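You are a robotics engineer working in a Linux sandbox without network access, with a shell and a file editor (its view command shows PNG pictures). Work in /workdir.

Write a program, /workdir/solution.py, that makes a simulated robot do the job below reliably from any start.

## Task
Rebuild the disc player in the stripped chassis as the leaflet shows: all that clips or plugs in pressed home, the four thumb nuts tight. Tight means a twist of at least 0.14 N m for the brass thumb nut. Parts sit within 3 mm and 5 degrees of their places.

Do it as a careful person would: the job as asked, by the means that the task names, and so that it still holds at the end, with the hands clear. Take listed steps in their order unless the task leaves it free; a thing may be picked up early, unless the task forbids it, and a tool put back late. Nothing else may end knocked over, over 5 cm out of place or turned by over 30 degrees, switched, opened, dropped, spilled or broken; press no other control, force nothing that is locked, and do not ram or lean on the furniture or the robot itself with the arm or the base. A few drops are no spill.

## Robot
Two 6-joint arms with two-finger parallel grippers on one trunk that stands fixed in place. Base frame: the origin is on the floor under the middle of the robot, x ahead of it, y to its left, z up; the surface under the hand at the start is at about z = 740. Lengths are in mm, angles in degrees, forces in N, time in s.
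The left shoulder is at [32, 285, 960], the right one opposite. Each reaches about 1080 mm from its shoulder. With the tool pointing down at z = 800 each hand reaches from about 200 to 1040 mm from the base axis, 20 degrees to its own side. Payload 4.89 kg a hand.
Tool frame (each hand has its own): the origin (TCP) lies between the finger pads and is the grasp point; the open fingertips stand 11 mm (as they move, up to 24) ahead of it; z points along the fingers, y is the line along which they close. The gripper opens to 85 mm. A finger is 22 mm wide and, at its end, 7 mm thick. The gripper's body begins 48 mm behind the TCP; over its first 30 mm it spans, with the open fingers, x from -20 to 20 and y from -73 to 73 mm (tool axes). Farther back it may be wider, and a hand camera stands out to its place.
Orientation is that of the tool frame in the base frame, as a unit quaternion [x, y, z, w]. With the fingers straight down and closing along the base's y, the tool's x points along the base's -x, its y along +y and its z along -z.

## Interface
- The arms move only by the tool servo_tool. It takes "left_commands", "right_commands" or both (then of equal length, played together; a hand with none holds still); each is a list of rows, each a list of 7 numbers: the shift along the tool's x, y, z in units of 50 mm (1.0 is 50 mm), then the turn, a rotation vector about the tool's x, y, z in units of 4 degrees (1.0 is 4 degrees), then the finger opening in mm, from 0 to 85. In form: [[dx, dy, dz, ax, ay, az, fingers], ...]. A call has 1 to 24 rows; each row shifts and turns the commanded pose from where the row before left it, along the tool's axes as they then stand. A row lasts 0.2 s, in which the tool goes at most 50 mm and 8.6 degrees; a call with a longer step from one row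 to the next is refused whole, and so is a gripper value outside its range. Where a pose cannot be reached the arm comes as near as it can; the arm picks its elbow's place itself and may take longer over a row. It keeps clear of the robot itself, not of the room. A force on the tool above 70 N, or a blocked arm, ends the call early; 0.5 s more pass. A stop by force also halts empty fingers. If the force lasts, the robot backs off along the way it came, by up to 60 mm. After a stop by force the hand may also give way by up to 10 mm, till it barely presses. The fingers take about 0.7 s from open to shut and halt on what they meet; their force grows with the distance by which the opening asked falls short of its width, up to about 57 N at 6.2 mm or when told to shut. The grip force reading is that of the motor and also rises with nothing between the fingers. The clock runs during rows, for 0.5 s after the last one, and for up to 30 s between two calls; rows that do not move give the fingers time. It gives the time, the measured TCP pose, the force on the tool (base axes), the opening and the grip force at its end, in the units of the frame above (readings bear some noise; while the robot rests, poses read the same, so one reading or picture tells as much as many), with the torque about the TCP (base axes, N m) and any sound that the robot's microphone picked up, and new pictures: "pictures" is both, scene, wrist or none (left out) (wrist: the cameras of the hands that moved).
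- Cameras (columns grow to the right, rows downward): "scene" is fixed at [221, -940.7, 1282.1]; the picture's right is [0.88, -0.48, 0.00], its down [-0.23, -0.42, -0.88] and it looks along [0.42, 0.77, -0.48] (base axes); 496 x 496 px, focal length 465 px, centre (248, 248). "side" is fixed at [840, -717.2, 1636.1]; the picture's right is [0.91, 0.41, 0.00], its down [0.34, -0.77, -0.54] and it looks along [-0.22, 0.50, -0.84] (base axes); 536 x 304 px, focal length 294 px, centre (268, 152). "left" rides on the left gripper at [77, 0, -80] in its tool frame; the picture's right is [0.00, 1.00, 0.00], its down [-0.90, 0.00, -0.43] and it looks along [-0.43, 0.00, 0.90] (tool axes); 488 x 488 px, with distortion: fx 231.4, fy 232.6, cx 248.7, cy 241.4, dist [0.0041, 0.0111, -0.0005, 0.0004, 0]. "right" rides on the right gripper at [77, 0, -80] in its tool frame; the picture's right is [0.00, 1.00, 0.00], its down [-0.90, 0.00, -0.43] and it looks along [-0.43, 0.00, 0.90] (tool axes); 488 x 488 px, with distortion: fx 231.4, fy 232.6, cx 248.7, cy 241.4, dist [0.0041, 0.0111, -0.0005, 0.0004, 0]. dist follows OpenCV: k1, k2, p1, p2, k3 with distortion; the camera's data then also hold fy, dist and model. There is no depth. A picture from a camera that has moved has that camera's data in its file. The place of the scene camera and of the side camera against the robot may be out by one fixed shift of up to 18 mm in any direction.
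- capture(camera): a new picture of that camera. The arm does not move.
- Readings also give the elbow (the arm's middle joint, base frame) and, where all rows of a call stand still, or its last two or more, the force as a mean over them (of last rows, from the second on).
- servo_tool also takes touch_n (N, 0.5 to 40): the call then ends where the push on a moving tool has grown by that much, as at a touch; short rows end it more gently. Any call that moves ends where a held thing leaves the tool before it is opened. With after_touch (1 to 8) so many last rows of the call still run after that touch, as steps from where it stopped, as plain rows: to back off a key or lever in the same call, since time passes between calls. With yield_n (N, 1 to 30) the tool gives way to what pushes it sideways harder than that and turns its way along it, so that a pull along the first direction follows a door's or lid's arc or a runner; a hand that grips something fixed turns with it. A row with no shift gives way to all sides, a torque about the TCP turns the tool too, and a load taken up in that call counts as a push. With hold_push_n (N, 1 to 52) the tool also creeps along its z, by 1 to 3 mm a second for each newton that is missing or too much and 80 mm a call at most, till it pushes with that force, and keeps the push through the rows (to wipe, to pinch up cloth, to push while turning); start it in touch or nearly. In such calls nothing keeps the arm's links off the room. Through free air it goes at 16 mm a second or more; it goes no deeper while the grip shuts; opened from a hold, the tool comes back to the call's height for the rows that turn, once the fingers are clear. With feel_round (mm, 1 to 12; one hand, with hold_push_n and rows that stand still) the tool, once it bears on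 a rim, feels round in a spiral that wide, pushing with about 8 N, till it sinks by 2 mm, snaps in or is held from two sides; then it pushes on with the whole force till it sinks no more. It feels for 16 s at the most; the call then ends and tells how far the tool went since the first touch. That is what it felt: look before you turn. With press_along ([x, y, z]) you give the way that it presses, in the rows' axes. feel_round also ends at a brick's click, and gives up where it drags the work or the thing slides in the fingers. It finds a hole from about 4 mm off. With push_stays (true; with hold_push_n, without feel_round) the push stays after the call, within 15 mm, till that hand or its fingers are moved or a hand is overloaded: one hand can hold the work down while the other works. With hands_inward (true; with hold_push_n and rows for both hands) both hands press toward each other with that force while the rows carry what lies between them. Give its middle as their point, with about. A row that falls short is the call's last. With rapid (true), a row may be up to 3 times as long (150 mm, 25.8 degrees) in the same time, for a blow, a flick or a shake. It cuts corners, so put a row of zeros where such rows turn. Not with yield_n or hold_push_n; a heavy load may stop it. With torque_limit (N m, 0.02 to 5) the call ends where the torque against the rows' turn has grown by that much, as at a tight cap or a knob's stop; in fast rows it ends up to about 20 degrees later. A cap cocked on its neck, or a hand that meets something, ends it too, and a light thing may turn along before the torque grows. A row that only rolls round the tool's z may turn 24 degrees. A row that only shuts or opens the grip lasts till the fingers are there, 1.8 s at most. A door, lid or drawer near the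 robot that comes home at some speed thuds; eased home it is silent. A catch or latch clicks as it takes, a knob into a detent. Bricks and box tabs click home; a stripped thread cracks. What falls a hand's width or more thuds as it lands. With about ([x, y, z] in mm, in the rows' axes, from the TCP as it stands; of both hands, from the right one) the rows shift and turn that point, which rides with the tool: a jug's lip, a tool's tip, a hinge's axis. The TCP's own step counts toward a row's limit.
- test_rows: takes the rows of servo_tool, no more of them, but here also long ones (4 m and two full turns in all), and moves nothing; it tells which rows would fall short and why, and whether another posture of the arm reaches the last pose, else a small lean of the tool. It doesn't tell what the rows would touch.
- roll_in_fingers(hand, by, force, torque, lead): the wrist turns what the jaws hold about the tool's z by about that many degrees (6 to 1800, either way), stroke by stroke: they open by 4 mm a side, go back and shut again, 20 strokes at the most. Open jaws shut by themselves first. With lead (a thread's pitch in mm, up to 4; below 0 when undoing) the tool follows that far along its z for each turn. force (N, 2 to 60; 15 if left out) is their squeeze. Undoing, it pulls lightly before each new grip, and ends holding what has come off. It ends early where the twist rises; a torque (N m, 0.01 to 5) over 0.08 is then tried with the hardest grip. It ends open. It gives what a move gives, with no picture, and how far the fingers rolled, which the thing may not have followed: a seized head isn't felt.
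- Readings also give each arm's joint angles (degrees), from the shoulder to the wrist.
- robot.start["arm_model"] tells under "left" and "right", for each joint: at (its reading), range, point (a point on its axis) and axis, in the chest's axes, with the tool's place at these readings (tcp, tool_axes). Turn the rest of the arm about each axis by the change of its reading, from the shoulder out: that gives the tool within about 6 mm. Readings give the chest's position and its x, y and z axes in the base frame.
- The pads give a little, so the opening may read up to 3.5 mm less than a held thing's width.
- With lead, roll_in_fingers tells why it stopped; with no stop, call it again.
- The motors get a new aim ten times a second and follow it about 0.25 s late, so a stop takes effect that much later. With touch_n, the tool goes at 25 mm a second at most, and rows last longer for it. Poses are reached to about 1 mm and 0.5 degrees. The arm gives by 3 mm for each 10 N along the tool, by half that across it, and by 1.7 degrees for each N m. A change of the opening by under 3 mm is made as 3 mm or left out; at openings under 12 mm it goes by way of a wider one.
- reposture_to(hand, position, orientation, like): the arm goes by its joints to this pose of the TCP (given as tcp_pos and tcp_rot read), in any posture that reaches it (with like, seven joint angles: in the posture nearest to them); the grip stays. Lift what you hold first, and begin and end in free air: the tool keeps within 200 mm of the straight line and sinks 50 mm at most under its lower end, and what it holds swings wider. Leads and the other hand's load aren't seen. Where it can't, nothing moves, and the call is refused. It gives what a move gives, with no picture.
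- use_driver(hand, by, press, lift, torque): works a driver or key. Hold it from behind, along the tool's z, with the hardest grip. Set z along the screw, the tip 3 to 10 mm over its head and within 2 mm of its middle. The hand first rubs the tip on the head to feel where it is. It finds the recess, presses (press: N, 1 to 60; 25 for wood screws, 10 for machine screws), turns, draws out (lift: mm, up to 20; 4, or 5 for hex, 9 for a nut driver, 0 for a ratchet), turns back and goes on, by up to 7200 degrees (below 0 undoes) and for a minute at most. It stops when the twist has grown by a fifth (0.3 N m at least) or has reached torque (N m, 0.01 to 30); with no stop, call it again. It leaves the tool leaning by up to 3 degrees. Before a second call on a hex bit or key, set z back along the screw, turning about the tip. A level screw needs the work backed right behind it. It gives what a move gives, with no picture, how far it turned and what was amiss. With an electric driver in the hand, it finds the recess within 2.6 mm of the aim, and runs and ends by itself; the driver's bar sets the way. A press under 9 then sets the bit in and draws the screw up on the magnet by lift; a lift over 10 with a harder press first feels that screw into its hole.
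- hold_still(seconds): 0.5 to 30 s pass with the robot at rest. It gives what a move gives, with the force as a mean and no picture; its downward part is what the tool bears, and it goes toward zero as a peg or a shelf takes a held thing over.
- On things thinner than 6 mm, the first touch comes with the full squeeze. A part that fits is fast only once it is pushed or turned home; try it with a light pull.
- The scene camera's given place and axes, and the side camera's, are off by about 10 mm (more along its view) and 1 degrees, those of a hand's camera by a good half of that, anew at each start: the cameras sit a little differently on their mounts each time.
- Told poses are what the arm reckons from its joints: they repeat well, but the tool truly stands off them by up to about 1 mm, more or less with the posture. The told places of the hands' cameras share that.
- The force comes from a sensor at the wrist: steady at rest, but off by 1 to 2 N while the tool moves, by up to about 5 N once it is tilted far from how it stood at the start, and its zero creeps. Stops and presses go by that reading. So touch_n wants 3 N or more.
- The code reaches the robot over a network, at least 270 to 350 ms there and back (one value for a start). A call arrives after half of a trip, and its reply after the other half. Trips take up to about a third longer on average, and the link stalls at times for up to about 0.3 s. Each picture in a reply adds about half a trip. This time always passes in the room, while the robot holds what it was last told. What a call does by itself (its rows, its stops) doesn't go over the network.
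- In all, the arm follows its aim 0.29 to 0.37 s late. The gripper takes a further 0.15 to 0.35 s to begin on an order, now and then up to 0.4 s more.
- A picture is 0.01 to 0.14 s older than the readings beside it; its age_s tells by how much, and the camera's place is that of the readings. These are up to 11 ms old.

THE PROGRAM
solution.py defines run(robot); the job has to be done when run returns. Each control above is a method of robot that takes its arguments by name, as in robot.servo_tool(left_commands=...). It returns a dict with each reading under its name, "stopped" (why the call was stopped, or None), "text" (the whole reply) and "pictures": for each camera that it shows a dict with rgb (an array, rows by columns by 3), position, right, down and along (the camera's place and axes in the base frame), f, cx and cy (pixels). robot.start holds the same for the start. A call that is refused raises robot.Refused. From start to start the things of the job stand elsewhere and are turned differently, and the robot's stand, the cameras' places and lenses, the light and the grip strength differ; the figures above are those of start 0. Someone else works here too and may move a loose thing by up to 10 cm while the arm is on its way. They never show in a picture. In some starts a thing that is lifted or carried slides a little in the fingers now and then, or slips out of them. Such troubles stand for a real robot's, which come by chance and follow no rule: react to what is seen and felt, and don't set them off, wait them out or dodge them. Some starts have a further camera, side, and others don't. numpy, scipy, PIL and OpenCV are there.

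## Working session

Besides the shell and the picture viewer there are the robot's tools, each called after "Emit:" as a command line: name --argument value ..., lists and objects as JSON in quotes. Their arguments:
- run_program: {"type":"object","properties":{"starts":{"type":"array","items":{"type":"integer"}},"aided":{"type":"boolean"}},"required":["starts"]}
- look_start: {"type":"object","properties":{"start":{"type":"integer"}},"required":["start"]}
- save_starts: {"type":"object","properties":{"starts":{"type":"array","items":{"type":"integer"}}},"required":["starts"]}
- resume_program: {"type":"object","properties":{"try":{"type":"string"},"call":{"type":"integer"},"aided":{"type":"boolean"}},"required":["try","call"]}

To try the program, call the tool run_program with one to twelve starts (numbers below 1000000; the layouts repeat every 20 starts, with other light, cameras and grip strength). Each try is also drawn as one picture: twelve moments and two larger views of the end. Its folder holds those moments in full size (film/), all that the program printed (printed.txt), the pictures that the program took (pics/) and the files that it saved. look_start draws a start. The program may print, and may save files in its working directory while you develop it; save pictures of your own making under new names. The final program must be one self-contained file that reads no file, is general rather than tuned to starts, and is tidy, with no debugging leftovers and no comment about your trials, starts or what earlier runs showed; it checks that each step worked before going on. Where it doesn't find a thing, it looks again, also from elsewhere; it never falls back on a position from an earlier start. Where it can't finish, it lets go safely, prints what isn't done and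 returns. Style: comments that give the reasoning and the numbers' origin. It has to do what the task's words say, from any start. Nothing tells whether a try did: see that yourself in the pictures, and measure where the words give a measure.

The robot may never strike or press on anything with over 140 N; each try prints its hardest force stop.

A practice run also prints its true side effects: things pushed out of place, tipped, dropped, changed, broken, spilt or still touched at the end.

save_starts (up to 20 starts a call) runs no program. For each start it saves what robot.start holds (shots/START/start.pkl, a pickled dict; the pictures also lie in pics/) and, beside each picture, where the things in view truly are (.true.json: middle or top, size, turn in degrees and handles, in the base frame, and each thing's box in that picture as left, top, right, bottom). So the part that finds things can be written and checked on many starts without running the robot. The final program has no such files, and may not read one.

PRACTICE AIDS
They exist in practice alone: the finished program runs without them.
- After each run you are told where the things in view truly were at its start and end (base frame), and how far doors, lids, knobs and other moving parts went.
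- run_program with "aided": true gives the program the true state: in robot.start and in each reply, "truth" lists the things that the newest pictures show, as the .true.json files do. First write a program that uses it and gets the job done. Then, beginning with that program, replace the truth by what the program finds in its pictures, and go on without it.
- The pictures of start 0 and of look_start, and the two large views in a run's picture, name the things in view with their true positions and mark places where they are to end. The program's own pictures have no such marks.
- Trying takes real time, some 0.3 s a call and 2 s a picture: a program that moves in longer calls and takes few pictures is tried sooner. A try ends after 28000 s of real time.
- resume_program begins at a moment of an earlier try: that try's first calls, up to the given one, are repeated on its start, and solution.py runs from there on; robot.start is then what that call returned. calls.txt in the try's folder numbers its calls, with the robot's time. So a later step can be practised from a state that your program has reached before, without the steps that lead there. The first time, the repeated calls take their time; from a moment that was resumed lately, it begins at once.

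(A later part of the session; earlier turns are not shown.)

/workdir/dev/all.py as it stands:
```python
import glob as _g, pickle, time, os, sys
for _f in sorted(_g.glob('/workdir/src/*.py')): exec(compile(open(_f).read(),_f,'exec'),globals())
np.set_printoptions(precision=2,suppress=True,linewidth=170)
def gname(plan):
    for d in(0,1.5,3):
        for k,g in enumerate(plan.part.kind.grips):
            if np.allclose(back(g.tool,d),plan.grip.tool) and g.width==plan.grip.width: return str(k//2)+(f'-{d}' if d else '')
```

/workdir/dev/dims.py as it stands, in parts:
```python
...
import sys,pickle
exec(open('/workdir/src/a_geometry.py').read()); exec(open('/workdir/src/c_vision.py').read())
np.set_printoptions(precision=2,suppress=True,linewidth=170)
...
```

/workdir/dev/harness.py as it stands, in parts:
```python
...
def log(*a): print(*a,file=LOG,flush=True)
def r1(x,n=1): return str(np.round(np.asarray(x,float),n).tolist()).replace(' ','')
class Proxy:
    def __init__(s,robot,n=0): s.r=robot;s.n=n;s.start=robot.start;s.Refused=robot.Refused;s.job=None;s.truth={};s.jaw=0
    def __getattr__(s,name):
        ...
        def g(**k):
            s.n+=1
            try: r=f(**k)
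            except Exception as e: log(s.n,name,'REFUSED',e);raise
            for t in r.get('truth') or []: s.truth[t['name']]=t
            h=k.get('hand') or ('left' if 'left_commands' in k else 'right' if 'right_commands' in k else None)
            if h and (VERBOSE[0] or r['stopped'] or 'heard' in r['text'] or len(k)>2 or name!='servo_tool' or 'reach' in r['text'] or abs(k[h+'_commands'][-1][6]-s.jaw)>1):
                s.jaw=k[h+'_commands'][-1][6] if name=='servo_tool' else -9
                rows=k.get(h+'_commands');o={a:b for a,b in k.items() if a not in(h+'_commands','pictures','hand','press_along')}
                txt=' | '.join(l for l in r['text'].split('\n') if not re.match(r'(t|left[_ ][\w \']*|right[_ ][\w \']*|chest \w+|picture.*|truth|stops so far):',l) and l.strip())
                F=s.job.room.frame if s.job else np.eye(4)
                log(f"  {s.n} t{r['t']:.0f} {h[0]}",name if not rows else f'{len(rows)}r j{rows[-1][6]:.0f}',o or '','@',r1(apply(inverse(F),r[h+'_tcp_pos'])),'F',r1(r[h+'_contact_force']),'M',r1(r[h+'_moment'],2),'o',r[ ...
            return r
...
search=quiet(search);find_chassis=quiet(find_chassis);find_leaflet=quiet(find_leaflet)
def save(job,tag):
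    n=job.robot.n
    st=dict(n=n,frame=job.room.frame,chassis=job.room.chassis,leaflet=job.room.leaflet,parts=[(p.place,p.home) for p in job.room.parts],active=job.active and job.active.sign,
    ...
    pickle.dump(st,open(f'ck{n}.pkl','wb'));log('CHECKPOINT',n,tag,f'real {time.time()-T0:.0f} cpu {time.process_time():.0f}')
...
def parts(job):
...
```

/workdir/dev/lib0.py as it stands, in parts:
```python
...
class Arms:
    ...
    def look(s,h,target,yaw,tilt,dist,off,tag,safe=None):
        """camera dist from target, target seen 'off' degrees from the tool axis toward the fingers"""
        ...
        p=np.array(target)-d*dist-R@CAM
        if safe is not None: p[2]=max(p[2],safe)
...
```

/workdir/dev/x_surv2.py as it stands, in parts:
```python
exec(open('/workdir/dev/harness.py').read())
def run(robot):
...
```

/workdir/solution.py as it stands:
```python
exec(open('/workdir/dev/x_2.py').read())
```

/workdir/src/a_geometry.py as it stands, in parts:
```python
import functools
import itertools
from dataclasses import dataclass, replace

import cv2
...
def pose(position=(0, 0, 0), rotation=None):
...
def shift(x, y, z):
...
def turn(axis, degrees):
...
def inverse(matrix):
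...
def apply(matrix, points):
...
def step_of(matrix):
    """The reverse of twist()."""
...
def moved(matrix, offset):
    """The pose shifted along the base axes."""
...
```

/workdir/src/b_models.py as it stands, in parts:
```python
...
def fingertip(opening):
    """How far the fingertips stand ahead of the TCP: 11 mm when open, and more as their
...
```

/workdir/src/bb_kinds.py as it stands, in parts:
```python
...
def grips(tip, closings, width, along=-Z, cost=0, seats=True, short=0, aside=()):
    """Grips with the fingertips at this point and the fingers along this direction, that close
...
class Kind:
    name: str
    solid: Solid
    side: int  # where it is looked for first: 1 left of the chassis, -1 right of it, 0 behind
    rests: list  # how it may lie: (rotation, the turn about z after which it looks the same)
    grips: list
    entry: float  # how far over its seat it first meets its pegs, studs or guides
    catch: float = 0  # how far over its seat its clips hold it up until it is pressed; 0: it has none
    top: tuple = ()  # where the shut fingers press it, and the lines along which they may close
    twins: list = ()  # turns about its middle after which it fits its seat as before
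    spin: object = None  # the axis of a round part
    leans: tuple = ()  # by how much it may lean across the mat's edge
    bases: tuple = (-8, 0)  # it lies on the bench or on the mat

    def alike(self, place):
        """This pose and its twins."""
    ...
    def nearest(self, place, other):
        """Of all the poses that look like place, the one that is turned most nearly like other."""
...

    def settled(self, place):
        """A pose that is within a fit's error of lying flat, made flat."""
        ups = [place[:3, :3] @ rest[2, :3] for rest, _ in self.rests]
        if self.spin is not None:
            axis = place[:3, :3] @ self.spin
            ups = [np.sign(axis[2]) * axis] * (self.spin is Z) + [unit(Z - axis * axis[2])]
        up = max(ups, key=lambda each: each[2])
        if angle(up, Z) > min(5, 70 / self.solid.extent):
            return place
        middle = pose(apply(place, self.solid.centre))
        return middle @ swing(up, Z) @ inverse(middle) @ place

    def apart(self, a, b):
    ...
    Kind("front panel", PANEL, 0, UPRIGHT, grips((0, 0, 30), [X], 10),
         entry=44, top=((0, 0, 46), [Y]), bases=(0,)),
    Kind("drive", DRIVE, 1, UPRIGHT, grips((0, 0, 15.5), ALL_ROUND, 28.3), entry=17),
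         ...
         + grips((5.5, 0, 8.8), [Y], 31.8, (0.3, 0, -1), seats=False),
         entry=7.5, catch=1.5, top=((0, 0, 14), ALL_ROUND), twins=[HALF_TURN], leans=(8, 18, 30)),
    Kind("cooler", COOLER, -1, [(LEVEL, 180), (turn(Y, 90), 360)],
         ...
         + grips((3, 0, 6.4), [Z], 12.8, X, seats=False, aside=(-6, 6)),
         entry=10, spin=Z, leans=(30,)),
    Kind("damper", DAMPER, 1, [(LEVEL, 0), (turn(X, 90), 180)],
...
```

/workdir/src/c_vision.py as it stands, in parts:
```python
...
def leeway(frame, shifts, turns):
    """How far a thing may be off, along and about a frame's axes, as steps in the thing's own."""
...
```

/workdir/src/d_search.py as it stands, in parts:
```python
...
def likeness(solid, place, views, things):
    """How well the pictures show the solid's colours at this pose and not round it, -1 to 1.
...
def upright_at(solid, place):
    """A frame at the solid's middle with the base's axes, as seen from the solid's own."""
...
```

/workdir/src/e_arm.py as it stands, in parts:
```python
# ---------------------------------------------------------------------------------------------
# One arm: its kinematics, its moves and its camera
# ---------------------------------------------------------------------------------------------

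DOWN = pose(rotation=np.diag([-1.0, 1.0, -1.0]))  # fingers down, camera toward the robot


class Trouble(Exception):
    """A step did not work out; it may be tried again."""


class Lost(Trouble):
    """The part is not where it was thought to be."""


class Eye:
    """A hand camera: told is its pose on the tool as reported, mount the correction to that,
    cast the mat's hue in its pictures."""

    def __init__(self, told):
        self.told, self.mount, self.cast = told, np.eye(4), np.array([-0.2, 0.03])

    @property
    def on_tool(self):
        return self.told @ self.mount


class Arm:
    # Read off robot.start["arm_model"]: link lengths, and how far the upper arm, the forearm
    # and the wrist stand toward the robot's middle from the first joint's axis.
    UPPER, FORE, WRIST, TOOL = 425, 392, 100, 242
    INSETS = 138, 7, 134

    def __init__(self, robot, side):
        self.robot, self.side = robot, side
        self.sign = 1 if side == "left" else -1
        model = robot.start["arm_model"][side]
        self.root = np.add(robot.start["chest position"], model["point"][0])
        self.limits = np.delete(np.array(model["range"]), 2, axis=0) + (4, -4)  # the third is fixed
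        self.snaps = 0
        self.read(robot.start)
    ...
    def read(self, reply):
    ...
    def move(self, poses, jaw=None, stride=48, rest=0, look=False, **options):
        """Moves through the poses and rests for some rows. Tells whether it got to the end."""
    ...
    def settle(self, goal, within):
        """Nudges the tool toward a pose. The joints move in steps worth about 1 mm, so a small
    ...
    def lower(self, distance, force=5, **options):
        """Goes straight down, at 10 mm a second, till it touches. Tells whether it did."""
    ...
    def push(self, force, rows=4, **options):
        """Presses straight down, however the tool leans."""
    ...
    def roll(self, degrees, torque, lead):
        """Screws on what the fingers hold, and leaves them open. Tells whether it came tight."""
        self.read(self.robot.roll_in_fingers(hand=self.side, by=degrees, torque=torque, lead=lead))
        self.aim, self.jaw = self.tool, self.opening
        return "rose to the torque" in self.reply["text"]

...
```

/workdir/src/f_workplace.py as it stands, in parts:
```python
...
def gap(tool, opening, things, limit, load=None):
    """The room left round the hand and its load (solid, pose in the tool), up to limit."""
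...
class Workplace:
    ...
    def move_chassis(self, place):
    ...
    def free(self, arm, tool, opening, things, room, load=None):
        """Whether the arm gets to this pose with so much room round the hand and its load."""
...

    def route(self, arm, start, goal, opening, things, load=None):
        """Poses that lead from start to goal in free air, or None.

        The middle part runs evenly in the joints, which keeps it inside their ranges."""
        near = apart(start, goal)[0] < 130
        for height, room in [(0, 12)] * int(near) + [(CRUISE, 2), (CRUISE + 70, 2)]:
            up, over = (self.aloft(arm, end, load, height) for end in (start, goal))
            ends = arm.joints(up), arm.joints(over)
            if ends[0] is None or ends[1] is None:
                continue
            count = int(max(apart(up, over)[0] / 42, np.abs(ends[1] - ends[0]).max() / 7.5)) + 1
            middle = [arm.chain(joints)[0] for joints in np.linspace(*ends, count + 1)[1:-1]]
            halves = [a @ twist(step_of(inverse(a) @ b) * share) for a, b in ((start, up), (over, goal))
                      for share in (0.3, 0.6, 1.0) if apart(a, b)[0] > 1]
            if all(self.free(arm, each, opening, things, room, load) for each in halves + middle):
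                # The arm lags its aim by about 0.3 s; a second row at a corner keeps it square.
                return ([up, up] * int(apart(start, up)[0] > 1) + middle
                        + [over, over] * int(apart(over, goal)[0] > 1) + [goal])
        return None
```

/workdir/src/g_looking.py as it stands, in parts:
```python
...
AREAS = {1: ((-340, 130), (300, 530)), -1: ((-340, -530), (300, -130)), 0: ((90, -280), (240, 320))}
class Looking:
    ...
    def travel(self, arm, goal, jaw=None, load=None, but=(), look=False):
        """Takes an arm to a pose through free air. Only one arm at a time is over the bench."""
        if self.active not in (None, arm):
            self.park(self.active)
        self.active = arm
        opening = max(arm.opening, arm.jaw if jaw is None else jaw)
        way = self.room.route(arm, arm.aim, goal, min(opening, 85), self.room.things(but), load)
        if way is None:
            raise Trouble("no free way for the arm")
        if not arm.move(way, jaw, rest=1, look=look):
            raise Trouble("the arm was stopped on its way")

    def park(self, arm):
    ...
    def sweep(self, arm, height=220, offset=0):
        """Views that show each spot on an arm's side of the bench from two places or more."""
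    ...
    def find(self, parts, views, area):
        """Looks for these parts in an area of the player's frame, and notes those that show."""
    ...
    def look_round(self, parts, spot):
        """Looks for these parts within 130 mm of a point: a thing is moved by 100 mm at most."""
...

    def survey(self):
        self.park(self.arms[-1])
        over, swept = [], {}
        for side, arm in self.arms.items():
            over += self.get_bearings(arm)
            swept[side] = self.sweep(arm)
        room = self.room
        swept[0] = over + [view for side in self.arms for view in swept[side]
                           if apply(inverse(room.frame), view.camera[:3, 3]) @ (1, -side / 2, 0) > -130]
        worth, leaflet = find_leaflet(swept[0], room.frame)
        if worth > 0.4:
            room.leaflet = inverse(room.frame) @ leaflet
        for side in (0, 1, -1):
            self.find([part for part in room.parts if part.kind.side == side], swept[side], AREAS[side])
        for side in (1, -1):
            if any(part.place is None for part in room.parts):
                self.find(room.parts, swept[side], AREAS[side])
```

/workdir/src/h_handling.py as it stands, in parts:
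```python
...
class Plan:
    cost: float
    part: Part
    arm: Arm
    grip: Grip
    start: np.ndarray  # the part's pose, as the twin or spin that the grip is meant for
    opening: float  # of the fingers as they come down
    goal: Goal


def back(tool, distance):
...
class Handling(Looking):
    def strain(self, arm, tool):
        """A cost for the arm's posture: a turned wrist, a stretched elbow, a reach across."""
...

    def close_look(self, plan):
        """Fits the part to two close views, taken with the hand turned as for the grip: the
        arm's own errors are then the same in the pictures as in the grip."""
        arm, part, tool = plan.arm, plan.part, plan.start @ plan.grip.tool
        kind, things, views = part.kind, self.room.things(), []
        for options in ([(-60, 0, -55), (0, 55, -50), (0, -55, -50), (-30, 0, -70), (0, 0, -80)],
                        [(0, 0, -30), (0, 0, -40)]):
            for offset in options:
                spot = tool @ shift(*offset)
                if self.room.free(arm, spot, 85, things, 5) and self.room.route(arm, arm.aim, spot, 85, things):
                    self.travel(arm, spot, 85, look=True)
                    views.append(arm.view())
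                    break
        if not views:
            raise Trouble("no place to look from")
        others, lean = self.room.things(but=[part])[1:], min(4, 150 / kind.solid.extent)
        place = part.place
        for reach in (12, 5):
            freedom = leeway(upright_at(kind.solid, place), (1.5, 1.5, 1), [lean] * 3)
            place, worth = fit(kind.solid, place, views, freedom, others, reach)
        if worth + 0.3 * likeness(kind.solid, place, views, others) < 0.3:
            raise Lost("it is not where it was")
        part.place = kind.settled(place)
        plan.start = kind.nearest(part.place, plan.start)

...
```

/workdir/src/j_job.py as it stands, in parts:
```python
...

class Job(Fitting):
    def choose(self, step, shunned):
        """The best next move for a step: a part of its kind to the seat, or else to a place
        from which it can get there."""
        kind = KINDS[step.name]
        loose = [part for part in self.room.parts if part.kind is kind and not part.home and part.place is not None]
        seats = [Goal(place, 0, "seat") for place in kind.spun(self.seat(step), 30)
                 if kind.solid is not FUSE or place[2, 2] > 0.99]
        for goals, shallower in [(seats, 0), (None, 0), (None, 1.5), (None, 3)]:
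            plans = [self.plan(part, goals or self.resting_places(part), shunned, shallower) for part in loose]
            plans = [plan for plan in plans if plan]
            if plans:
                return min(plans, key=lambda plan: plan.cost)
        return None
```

View /workdir/runs/020_start11/film.png

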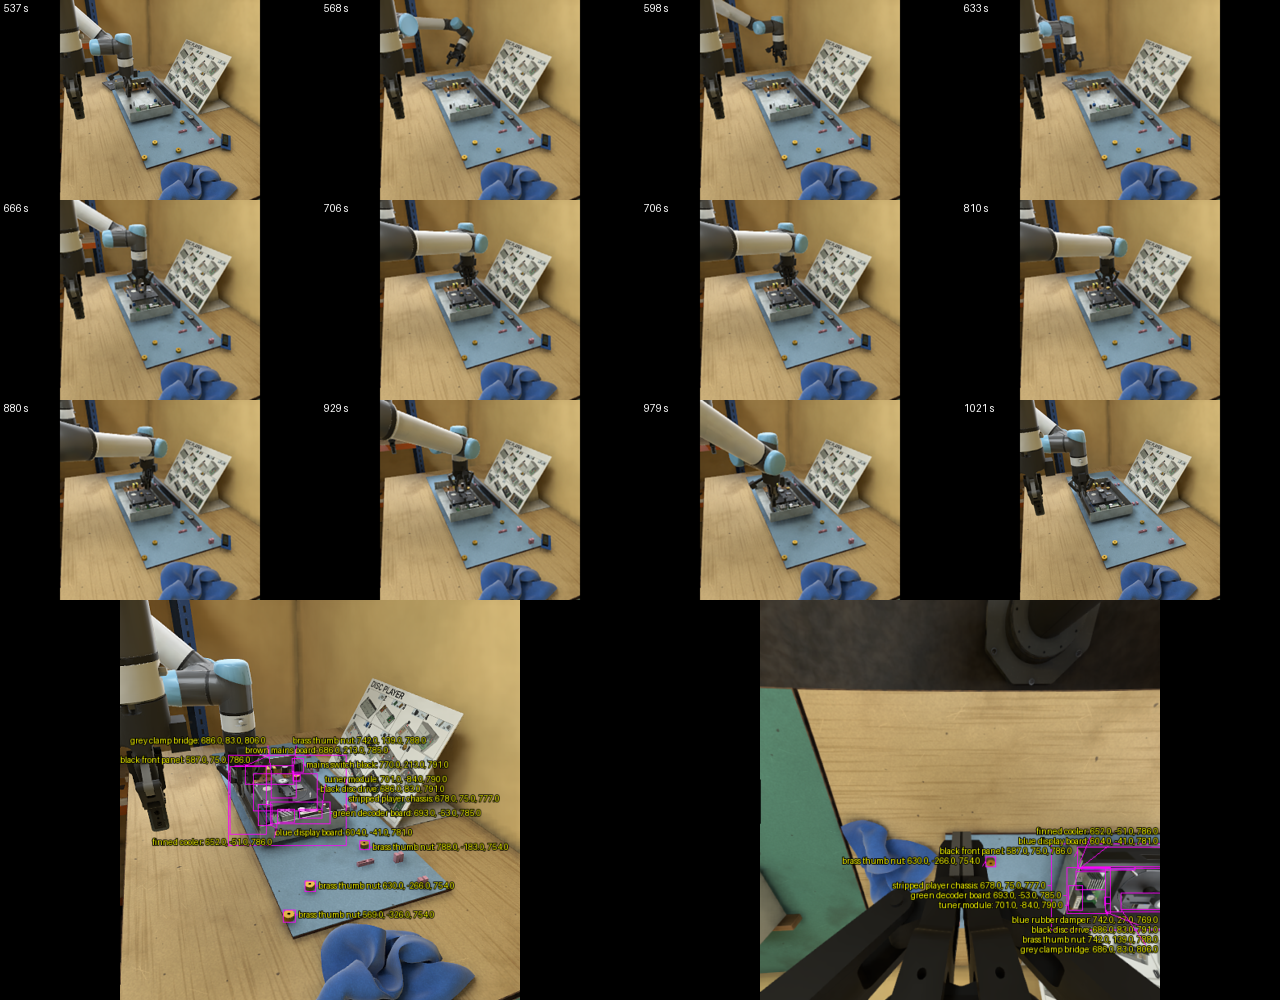

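```bash
cd /workdir
python - <<'EOF'
p='src/h_handling.py';s=open(p).read()
s=s.replace('''    opening: float  # of the fingers as they come down
    goal: Goal
''','''    opening: float  # of the fingers as they come down
    goal: Goal
    hold: object = None  # the part's pose in the tool, while it is held
''')
a=s.index('    def close_look(')
s=s[:a]+'''    def close_views(self, arm, tool):
        """Two views of a grip's place, taken with the hand turned as for the grip: the arm's own
        errors are then the same in the pictures as in the grip."""
        things, views = self.room.things(), []
        for offsets in ([(-60, 0, -55), (0, 55, -50), (0, -55, -50), (-30, 0, -70), (0, 0, -80)],
                        [(0, 0, -30), (0, 0, -40)]):
            for spot, jaw in ((tool @ shift(*offset), jaw) for jaw in (85, 45) for offset in offsets):
                if self.room.free(arm, spot, jaw, things, 5) and self.room.route(arm, arm.aim, spot, jaw, things):
                    self.travel(arm, spot, jaw, look=True)
                    views.append(arm.view())
                    break
        if not views:
            raise Trouble("there is no place to look from")
        return views

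    def close_look(self, plan):
        """Measures the part's pose from near by. Tells whether the plan still suits it."""
        part, kind = plan.part, plan.part.kind
        views = self.close_views(plan.arm, plan.start @ plan.grip.tool)
        others, lean = self.room.things(but=[part])[1:], min(4, 150 / kind.solid.extent)
        tries = []
        for k, place in enumerate(kind.mistakes(part.place)):
            for reach in (12, 5):
                freedom = leeway(upright_at(kind.solid, place), (1.5, 1.5, 1), [lean] * 3)
                place, worth = fit(kind.solid, place, views, freedom, others, reach)
            tries.append((worth + 0.3 * likeness(kind.solid, place, views, others) - 0.04 * bool(k), place))
        score, place = max(tries, key=first)
        if score < 0.3:
            raise Lost("it is not where it was")
        distance, degrees = kind.apart(place, part.place)
        part.place = kind.settled(place)
        plan.start = kind.nearest(part.place, plan.start)
        return distance < 4 and degrees < 10

    def take(self, plan):
        """Comes down on the part, shuts the fingers and lifts it."""
        arm, grip = plan.arm, plan.grip
        tool = plan.start @ grip.tool
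        arm.move([back(tool, 25)], plan.opening, rest=2)
        if not arm.move([tool], stride=5, touch_n=6) and apart(arm.tool, tool)[0] > 2.5:
            raise Lost("the fingers met something")
        arm.settle(tool, (1.2, 1.2, 0.7))
        hold = inverse(arm.tool) @ plan.start
        arm.move([], 0, rest=3)
        # The pads give by up to 3.5 mm, and a damper by 3 mm more.
        if not max(grip.width - 6.5, 1.5) < arm.opening < grip.width + 1.5:
            arm.move([], plan.opening, rest=1)
            raise Lost("the fingers did not close on it")
        # The pads draw the part to the middle between them.
        plan.hold = shift(0, -(hold @ grip.tool)[1, 3], 0) @ hold
        if not arm.move([moved(arm.aim, 20 * Z)], stride=5, touch_n=25):
            raise Trouble("it does not come free")

    def see_held(self, plan, view):
        """Corrects the held part's pose in the tool by a picture. It may have slid between the
        pads, and turned about the line between them."""
        solid, tries = plan.part.kind.solid, []
        pinch = inverse(plan.hold) @ shift(0, 0, fingertip(plan.arm.opening) - 5)
        for shifts, turns, reach, doubt in (((0.5, 0.2, 0.3), (0.2, 1, 0.7), 8, 0), ((2, 0.2, 3), (0.2, 5, 0.7), 28, 0.05)):
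            place, worth = fit(solid, view.tool @ plan.hold, [view], leeway(pinch, shifts, turns), (), reach)
            tries.append((worth - doubt, place))
        plan.hold = inverse(view.tool) @ max(tries, key=first)[1]

    def bring_over(self, plan, place, height):
        """Carries the part to a height over a pose. Returns a view from there."""
        self.travel(plan.arm, moved(place, height * Z) @ inverse(plan.hold),
                    load=(plan.part.kind.solid, plan.hold), but=[plan.part], look=True)
        view = plan.arm.view()
        self.see_held(plan, view)
        return view

    def put_down(self, plan, place, short):
        """Sets the part down at a pose; the fingers may meet the ground short of it."""
        arm = plan.arm
        self.bring_over(plan, place, short + 30)
        arm.move([moved(place, (short + 12) * Z) @ inverse(plan.hold)], stride=5, touch_n=6)
        arm.lower(18, 4)
        plan.part.place = place
        self.let_go(plan)

    def let_go(self, plan):
        plan.arm.move([], plan.grip.width + 4.5, rest=2)
        plan.hold = None
        plan.arm.move([back(plan.arm.aim, 30)], stride=10, look=True)
'''
open(p,'w').write(s)

p='src/bb_kinds.py';s=open(p).read()
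s=s.replace('''    def settled(self, place):''','''    def mistakes(self, place):
        """This pose and the one most easily taken for it from afar: end for end."""
        if self.twins:
            return [place]
        middle = pose(apply(place, self.solid.centre))
        return [place, middle @ turn(X if abs(place[2, 2]) > 0.7 and self.spin is Z else Z, 180) @ inverse(middle) @ place]

    def settled(self, place):''')
s=s.replace("entry=7.5, catch=1.5,","entry=7.5, catch=2.5,")
s=s.replace("entry=10, spin=Z, leans=(30,))","entry=10, catch=5.3, spin=Z, leans=(30,))")
s=s.replace("catch: float = 0  # how far over its seat its clips hold it up until it is pressed; 0: it has none","catch: float = 0  # how far over its seat its clips or its thread hold it up; 0: it has none")
s=s.replace("entry=44, top=((0, 0, 46), [Y]), bases=(0,))","entry=44, bases=(0,))")
open(p,'w').write(s)

p='src/i_fitting.py';s=open(p).read()
s='''# ---------------------------------------------------------------------------------------------
# Putting parts in
# ---------------------------------------------------------------------------------------------

TIGHT = 0.2  # N m: the task's 0.14 and a margin for the wrist sensor's noise
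PITCH = 0.8  # the studs are M5


class Fitting(Handling):
    def carrier(self, step):
        return next((part for part in self.room.parts if part.kind.name == step.carrier), None)

    def seat(self, step):
        carrier = self.carrier(step)
        return (carrier.place if carrier else self.room.chassis) @ pose(step.seat)

    def see_seat(self, step, view, others):
        """Corrects the poses of the chassis and of the part's carrier by a view from over the seat."""
        room, carrier = self.room, self.carrier(step)
        things = [each for each in others if each[0] not in (GROUND, CHASSIS)]
        for shifts, turns, reach in (((1, 1, 0.3), 0.2, 8), ((5, 5, 0.3), 1, 24)):
            place, worth = fit(CHASSIS, room.chassis, [view], leeway(LEVEL, shifts, (0.02, 0.02, turns)), things, reach)
            if worth > 0.3:
                break
        else:
            raise Trouble("the chassis is not where it was")
        room.move_chassis(place)
        if carrier:
            carrier.place, _ = fit(carrier.kind.solid, carrier.place, [view], leeway(LEVEL, (0.5, 0.5, 0.3), (0.02, 0.02, 0.15)),
                                   [each for each in others[1:] if each[0] is not carrier.kind.solid], 6)

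    def line_up(self, step, plan):
        """Brings a held part just over its seat or holder. Returns the tool's pose with the part in it."""
        arm, kind, goal = plan.arm, plan.part.kind, plan.goal
        view = self.bring_over(plan, goal.place, kind.entry + 14)
        if goal.kind == "seat":
            turned = inverse(self.seat(step)) @ goal.place
            self.see_seat(step, view, self.room.things(but=[plan.part]) + [(kind.solid, view.tool @ plan.hold)])
            goal.place = self.seat(step) @ turned
        seated = kind.nearest(goal.place, arm.tool @ plan.hold) @ inverse(plan.hold)
        over = moved(seated, Z * (kind.entry + 2.5))
        arm.move([over], stride=5, touch_n=6)
        arm.settle(over, (0.4, 0.4, 1.5))
        return seated

    def sink(self, arm, seated, rest, end):
        """Lowers a held part toward end over its seat, feeling for the way in. Tells whether it
        got down to about rest over its seat."""
        for k in range(5):
            if k % 2:
                arm.push(10, feel_round=3)
            else:
                arm.lower(arm.tool[2, 3] - seated[2, 3] - end)
            if arm.tool[2, 3] - seated[2, 3] < rest + 2:
                return True
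        return False

    def insert(self, step, plan):
        """Takes the held part down to its clips, its thread or its seat. Returns the tool's pose
        with the part right home."""
        arm, short = plan.arm, plan.grip.short
        rest = max(short, plan.part.kind.catch * (plan.goal.kind == "seat"))
        for _ in range(3):
            seated = self.line_up(step, plan)
            if self.sink(arm, seated, rest, short - 2 if short else -4):
                return seated
            arm.move([moved(arm.aim, Z * (seated[2, 3] + plan.part.kind.entry + 14 - arm.tool[2, 3]))], stride=8)
        raise Trouble("it does not go in")

    def press(self, arm, forces, lowest):
        """Raises the push step by step until a clip snaps: the jolt that follows is about twice
        the push. Gives up where the tool sinks below lowest, as when the fingers slide."""
        snaps = arm.snaps
        for force in forces:
            arm.push(force)
            if arm.snaps > snaps or arm.tool[2, 3] < lowest or arm.reply["stopped"]:
                break

    def press_top(self, arm, part, forces):
        """Presses on a part with the tips of the shut fingers, then draws back to look."""
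        things = self.room.things(but=[part])
        tools = [part.place @ grip.tool for grip in grips(*part.kind.top, 0)]
        tool = min(tools, key=lambda each: self.strain(arm, each) + apart(each, arm.aim)[1] / 90 - gap(each, 0, things, 2))
        over = moved(tool, Z * (part.kind.catch + 7))
        self.travel(arm, moved(over, 12 * Z), 0)
        arm.move([over], stride=5, touch_n=5)
        arm.settle(over, (0.8, 0.8, 2))
        arm.lower(part.kind.catch + 10)
        self.press(arm, forces, tool[2, 3] - 2)
        arm.move([moved(arm.aim, 10 * Z)])
        arm.move([moved(arm.aim, 20 * Z)], 50, rest=1, look=True)

    def see_seated(self, arm, part, seat, up):
        """How far over its seat the newest view shows a part, which may be as much as up."""
        kind, others, view = part.kind, self.room.things(but=[part])[1:], arm.view()
        tries = []
        for height in np.arange(0, up + 1, 3.0):
            freedom = leeway(upright_at(kind.solid, seat), (1, 1, 1.5), [min(2, 60 / kind.solid.extent)] * 3)
            tries.append(fit(kind.solid, moved(seat, height * Z), [view], freedom, others, 10)[::-1])
        worth, place = max(tries, key=first)
        offset = apply(place, kind.solid.centre) - apply(seat, kind.solid.centre)
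        if worth < 0.25 or np.linalg.norm(offset[:2]) > 3:
            raise Lost("it does not show at its seat")
        return offset[2]

    def screw_on(self, plan, seated):
        """Runs a nut down its stud. It is tight when a further try at the full twist hardly turns it."""
        arm = plan.arm
        for _ in range(8):
            tight, degrees = arm.roll(1800, TIGHT, PITCH)
            plan.hold = None
            if (tight and degrees < 15) or arm.tool[2, 3] < seated[2, 3] - 2.5:
                break
        arm.move([back(arm.aim, 30)], stride=10, look=True)
        return tight

    def put_in(self, step, plan):
        """Seats the held part, and presses or screws it home."""
        arm, part, kind, snaps = plan.arm, plan.part, plan.part.kind, plan.arm.snaps
        seated = self.insert(step, plan)
        part.place = seat = seated @ plan.hold
        if kind.solid is NUT:
            fast = self.screw_on(plan, seated)
            part.home = self.see_seated(arm, part, seat, kind.catch) < 2 and fast
            if not part.home:
                raise Stuck("it did not come tight on its seat")
            return
        if not plan.grip.short and arm.snaps == snaps:
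            # Over about 40 N the fingers slide; what merely drops in gets one light push.
            self.press(arm, range(10, 35, 6) if kind.catch else [10], seated[2, 3] - 1.5)
        self.let_go(plan)
        for _ in range(3):
            height = self.see_seated(arm, part, seat, max(kind.catch, plan.grip.short))
            part.home = height < 2 and (arm.snaps > snaps or not kind.catch)
            if part.home or not kind.top:
                break
            self.press_top(arm, part, range(8 if plan.grip.short else 28, 53, 4) if kind.catch else [10, 20])
        if not part.home:
            part.place = moved(seat, height * Z)
            raise Trouble("it did not go home")
'''
open(p,'w').write(s)

p='src/e_arm.py';s=open(p).read()
s=s.replace('''        """Screws on what the fingers hold, and leaves them open. Tells whether it came tight."""
        self.read(self.robot.roll_in_fingers(hand=self.side, by=degrees, torque=torque, lead=lead))
        self.aim, self.jaw = self.tool, self.opening
        return "rose to the torque" in self.reply["text"]''','''        """Screws on what the fingers hold, and leaves them open. Tells whether the twist rose to
        the torque, and how far they rolled."""
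        self.read(self.robot.roll_in_fingers(hand=self.side, by=degrees, torque=torque, lead=lead))
        self.aim, self.jaw = self.tool, self.opening
        return "rose to the torque" in self.reply["text"], abs(self.reply["fingers rolled"])''')
s=s.replace('''class Eye:''','''class Stuck(Exception):
    """A step did not work out, and trying it again would not help."""


class Eye:''')
open(p,'w').write(s)

p='src/f_workplace.py';s=open(p).read()
s=s.replace('''    def route(self, arm, start, goal, opening, things, load=None):
        """Poses that lead from start to goal in free air, or None.

        The middle part runs evenly in the joints, which keeps it inside their ranges."""''','''    def route(self, arm, start, goal, *conditions):
        """Poses that lead from start to goal in free air, or None. Near the shelf the arm may
        have to go round by the middle of its half of the mat."""
        way = self.leg(arm, start, goal, *conditions)
        if way is None:
            hub = self.frame @ shift(40, arm.sign * 220, 190) @ DOWN
            there = self.leg(arm, start, hub, *conditions)
            on = there and self.leg(arm, hub, goal, *conditions)
            way = on and there + on
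        return way

    def leg(self, arm, start, goal, opening, things, load=None):
        """Up, over and down. The middle part runs evenly in the joints, which keeps it inside
        their ranges."""''')
open(p,'w').write(s)

p='src/g_looking.py';s=open(p).read()
s=s.replace('''        opening = max(arm.opening, arm.jaw if jaw is None else jaw)
        way = self.room.route(arm, arm.aim, goal, min(opening, 85), self.room.things(but), load)
''','''        opening = arm.opening if jaw is None else jaw
        way = self.room.route(arm, arm.aim, goal, min(opening, 85), self.room.things(but), load)
''')
s=s.replace('''        if not arm.move(way, jaw, rest=1, look=look):
            raise Trouble("the arm was stopped on its way")
''','''        if not arm.move(way, jaw, stride=30 if load else 48, rest=1, look=look):
            raise Trouble("the arm was stopped on its way")
''')
s=s.replace('''    def survey(self):''','''    def look_again(self, parts, height):
        """Looks for these parts all over the bench, from other places than the survey's."""
        for side, arm in self.arms.items():
            if any(part.place is None for part in parts):
                self.find(parts, self.sweep(arm, height, 35), AREAS[side])
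        for y in (130, -90):
            if any(part.place is None for part in parts):
                self.look_round(parts, apply(self.room.frame, (130, y, 0)))

    def survey(self):''')
open(p,'w').write(s)

p='src/j_job.py';s=open(p).read()
s+='''
    def move_part(self, step, plan):
        self.take(plan)
        if plan.goal.kind == "mat":
            self.put_down(plan, plan.goal.place, plan.grip.short)
        elif plan.goal.kind == "holder":
            plan.part.place = self.insert(step, plan) @ plan.hold
            self.let_go(plan)
        else:
            self.put_in(step, plan)

    def recover(self, plan, trouble):
        """Frees the hand after a failed move, and finds out where the part is now."""
        arm, part = plan.arm, plan.part
        if plan.hold is not None and not isinstance(trouble, Lost):
            try:
                self.draw_back(arm)
                self.put_down(plan, plan.start, 0)
                return
            except Lost as again:
                trouble = again
        spot = apply(part.place if plan.hold is None else arm.tool @ plan.hold, part.kind.solid.centre)
        plan.hold = None
        self.draw_back(arm)
        if isinstance(trouble, Lost):
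            part.place = None
            self.look_round([part], spot)

    def draw_back(self, arm):
        """Takes the hand out of any tight place, by the way it came."""
        if arm is self.active and arm.tool[2, 3] < self.room.frame[2, 3] + 110:
            arm.move([back(arm.aim, 30)], stride=5, touch_n=20)

    def carry_out(self, step):
        """Tries a step until it is done. Turning a part over may take three moves by itself."""
        shunned, heights = [], [170, 260]
        for _ in range(14):
            plan = self.plan_now = self.choose(step, shunned)
            if plan is None:
                if not heights:
                    raise Stuck("it was not found, or cannot be taken as it lies")
                wanted = [part for part in self.room.parts if part.kind.name == step.name and not part.home]
                for part in wanted:
                    part.place = None
                self.look_again(wanted, heights.pop(0))
                continue
            try:
                if self.close_look(plan):
                    self.move_part(step, plan)
            except Trouble as trouble:
                print(f"{step.name}: {trouble}")
                shunned.append(plan.start @ plan.grip.tool)
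                self.recover(plan, trouble)
            if plan.part.home:
                return
        raise Stuck("it failed too often")
'''
open(p,'w').write(s)
EOF
grep -n "fingers rolled" -r runs/019_start11/calls.txt | head -3; tail -5 runs/019_start11/calls.txt
```

```text
290 713.1 s servo_tool
291 742.6 s roll_in_fingers
292 810.1 s roll_in_fingers
293 880.4 s roll_in_fingers
294 893.4 s roll_in_fingers
```

```bash
cd /workdir; ls runs/020_start11 | grep -v "^fit\|^ck"; cat runs/020_start11/printed.txt | head -5; python - <<'EOF'
p='src/e_arm.py';s=open(p).read()
s=s.replace('''abs(self.reply["fingers rolled"])''','''abs(float(re.search(r"rolled: (\\S+)", text)[1]))''').replace('''        return "rose to the torque" in self.reply["text"], abs(float''','''        text = self.reply["text"]
        return "rose to the torque" in text, abs(float''')
open(p,'w').write(s)
p='src/a_geometry.py';s=open(p).read()
s=s.replace("import itertools\n","import itertools\nimport re\n")
open(p,'w').write(s)
p='src/j_job.py';s=open(p).read()
s=s.replace("plan = self.plan_now = self.choose(step, shunned)","plan = self.plan_in_hand = self.choose(step, shunned)")
s=s.replace('''class Job(Fitting):
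''','''class Job(Fitting):
    plan_in_hand = None

''')
s+='''
    def work(self):
        self.survey()
        self.look_again(self.room.parts, 170)
        for step in STEPS:
            self.carry_out(step)

    def leave(self):
        """Sets down whatever is still held, and takes the hands away."""
        plan, arm = self.plan_in_hand, self.active
        if plan and plan.hold is not None:
            with contextlib.suppress(Trouble):
                arm.lower(max(arm.tool[2, 3] - BENCH, 1), 4)
            self.let_go(plan)
        if arm:
            try:
                self.park(arm)
            except Trouble:
                arm.move([moved(arm.aim, 100 * Z)], stride=5, touch_n=15)


def run(robot):
    job = Job(robot)
    try:
        job.work()
    except (Trouble, Stuck, robot.Refused) as reason:
        print(f"Gave up: {reason}.")
    job.leave()
    left = [part.kind.name for part in job.room.parts if not part.home]
    print("Not done: " + ", ".join(left) if left else "The player is rebuilt.")
'''
open(p,'w').write(s)
p='src/a_geometry.py';s=open(p).read()
s=s.replace("import functools\n","import contextlib\nimport functools\n")
open(p,'w').write(s)
EOF
cat > dev/x_job.py <<'EOF'
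# the whole job with logging; RESUME = (checkpoint path, first step) to go on from a checkpoint
exec(open('/workdir/dev/harness.py').read())
import builtins
def print(*a,file=None,**k):
    builtins.print(*a,file=LOG,flush=True)
TN={'front panel':'black front panel','drive':'black disc drive','decoder board':'green decoder board','mains board':'brown mains board','display':'blue display board','clamp bridge':'grey clamp bridge','cooler':'finned cooler','switch':'mains switch block','tuner':'tuner module','thumb nut':'brass thumb nut','damper':'blue rubber damper','fuse':'white ceramic fuse'}
def true_at(job,part):
    c=apply(part.place,part.kind.solid.centre);ts=[t for t in job.robot.last if t['name']==TN[part.kind.name] and 'middle' in t]
    if not ts: return ''
    t=min(ts,key=lambda t:np.linalg.norm(np.array(t['middle'])-c));return 'truth-belief '+r1(np.array(t['middle'])-c)
def wrap_after(cls,name,after):
    f=getattr(cls,name)
    def g(self,*a,**k):
        r=f(self,*a,**k);after(self,r,*a,**k);return r
    setattr(cls,name,g)
def where(job,part): return r1(apply(inverse(job.room.frame)@part.place,part.kind.solid.centre))+' z'+r1((inverse(job.room.frame)@part.place)[:3,2])
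wrap_after(Job,'choose',lambda j,p,s,*a:log('PLAN',s.name,p and f'{p.cost:.1f} {p.arm.side} open {p.opening} grip {gname(p)} -> {p.goal.kind} from {where(j,p.part)}'))
wrap_after(Job,'close_look',lambda j,r,p:log('   seen',r,where(j,p.part),true_at(j,p.part)))
def rel(arm,tool,t=''): log('     off seat',t,r1(arm.tool[:3,3]-tool[:3,3]),r1(step_of(arm.tool@inverse(tool))[3:]))
wrap_after(Job,'line_up',lambda j,r,s,p:rel(p.arm,r,'hover'))
wrap_after(Job,'sink',lambda j,r,arm,seated,*a:rel(arm,seated,f'sunk {r}'))
wrap_after(Job,'see_seated',lambda j,r,arm,part,*a:log(f'   seated {r:.1f}',true_at(j,part)))
wrap_after(Job,'survey',lambda j,r:(log('frame',r1(j.room.frame[:3,3])),parts(j)))
wrap_after(Job,'look_round',lambda j,r,ps,spot:log('   look_round',[p.place is not None and where(j,p) for p in ps if not p.home]))
wrap_after(Job,'look_again',lambda j,r,ps,h:log('   look_again',[(p.kind.name,p.place is not None) for p in ps if p.place is None]))
_co=Job.carry_out
def co(self,step):
    k=next(i for i,s in enumerate(STEPS) if s is step);save(self,f'step {k} {step.name}');SHOW[0]=1;_co(self,step)
Job.carry_out=co
RESUME=None
def run(robot):
    if RESUME: job=load(Job,robot,RESUME[0])
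    else: px=Proxy(robot);job=px.job=Job(px)
    try:
        if RESUME:
            for step in STEPS[RESUME[1]:RESUME[2]]: job.carry_out(step)
        else: job.work()
    except Exception: log('GAVE UP',traceback.format_exc())
    save(job,'end');job.leave()
    left=[p.kind.name for p in job.room.parts if not p.home];log('RESULT',left);builtins.print('left',len(left),left[:1])
EOF
python - <<'EOF'
p='/workdir/dev/harness.py';s=open(p).read()
s=s.replace("s.truth={};","s.truth={};s.last=[];").replace("            for t in r.get('truth') or []: s.truth[t['name']]=t","            s.last=r.get('truth') or s.last")
open(p,'w').write(s)
EOF
echo "exec(open('/workdir/dev/x_job.py').read())" > solution.py; cd /tmp && python -c "exec(open('/workdir/solution.py').read())" && python -c "
import json,glob;f=glob.glob('/workdir/shots/0/pics/*.true.json')[0];print(str(json.load(open(f)))[:600])"; free -m; df -h /workdir | tail -1
```

```text
calls.txt
film
film.png
log.txt
pics
printed.txt
solution.py
{'time_s': 0.0, 'things': [{'name': 'stripped player chassis', 'centre': [577.0, -75.0, 777.0], 'size': [361.0, 200.0, 59.0], 'yaw': -90.0, 'tilt': 0, 'foot_top_z': [748.0, 807.0], 'box': [219, 75, 311, 170]}, {'name': 'mains switch block', 'centre': [701.0, 339.0, 762.0], 'size': [38.0, 28.0, 28.0], 'yaw': 77.0, 'tilt': 0, 'foot_top_z': [748.0, 776.0], 'box': [327, 58, 337, 69]}, {'name': 'blue rubber damper', 'centre': [298.0, 323.0, 746.0], 'size': [16.0, 16.0, 12.0], 'yaw': 168.0, 'tilt': 0, 'foot_top_z': [740.0, 752.0]}, {'name': 'blue rubber damper', 'centre': [307.0, 283.0, 746.0], 'siz
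               total        used        free      shared  buff/cache   available
Mem:            3984         358        3575          13         273        3626
Swap:              0           0           0
/dev/vda        252G  2.5G   79G   4% /
```

```bash
cd /workdir; sed -i "s/and 'middle' in t\]/and 'centre' in t]/; s/t\['middle'\]/t['centre']/g" dev/x_job.py
```

```text
(no output)
```

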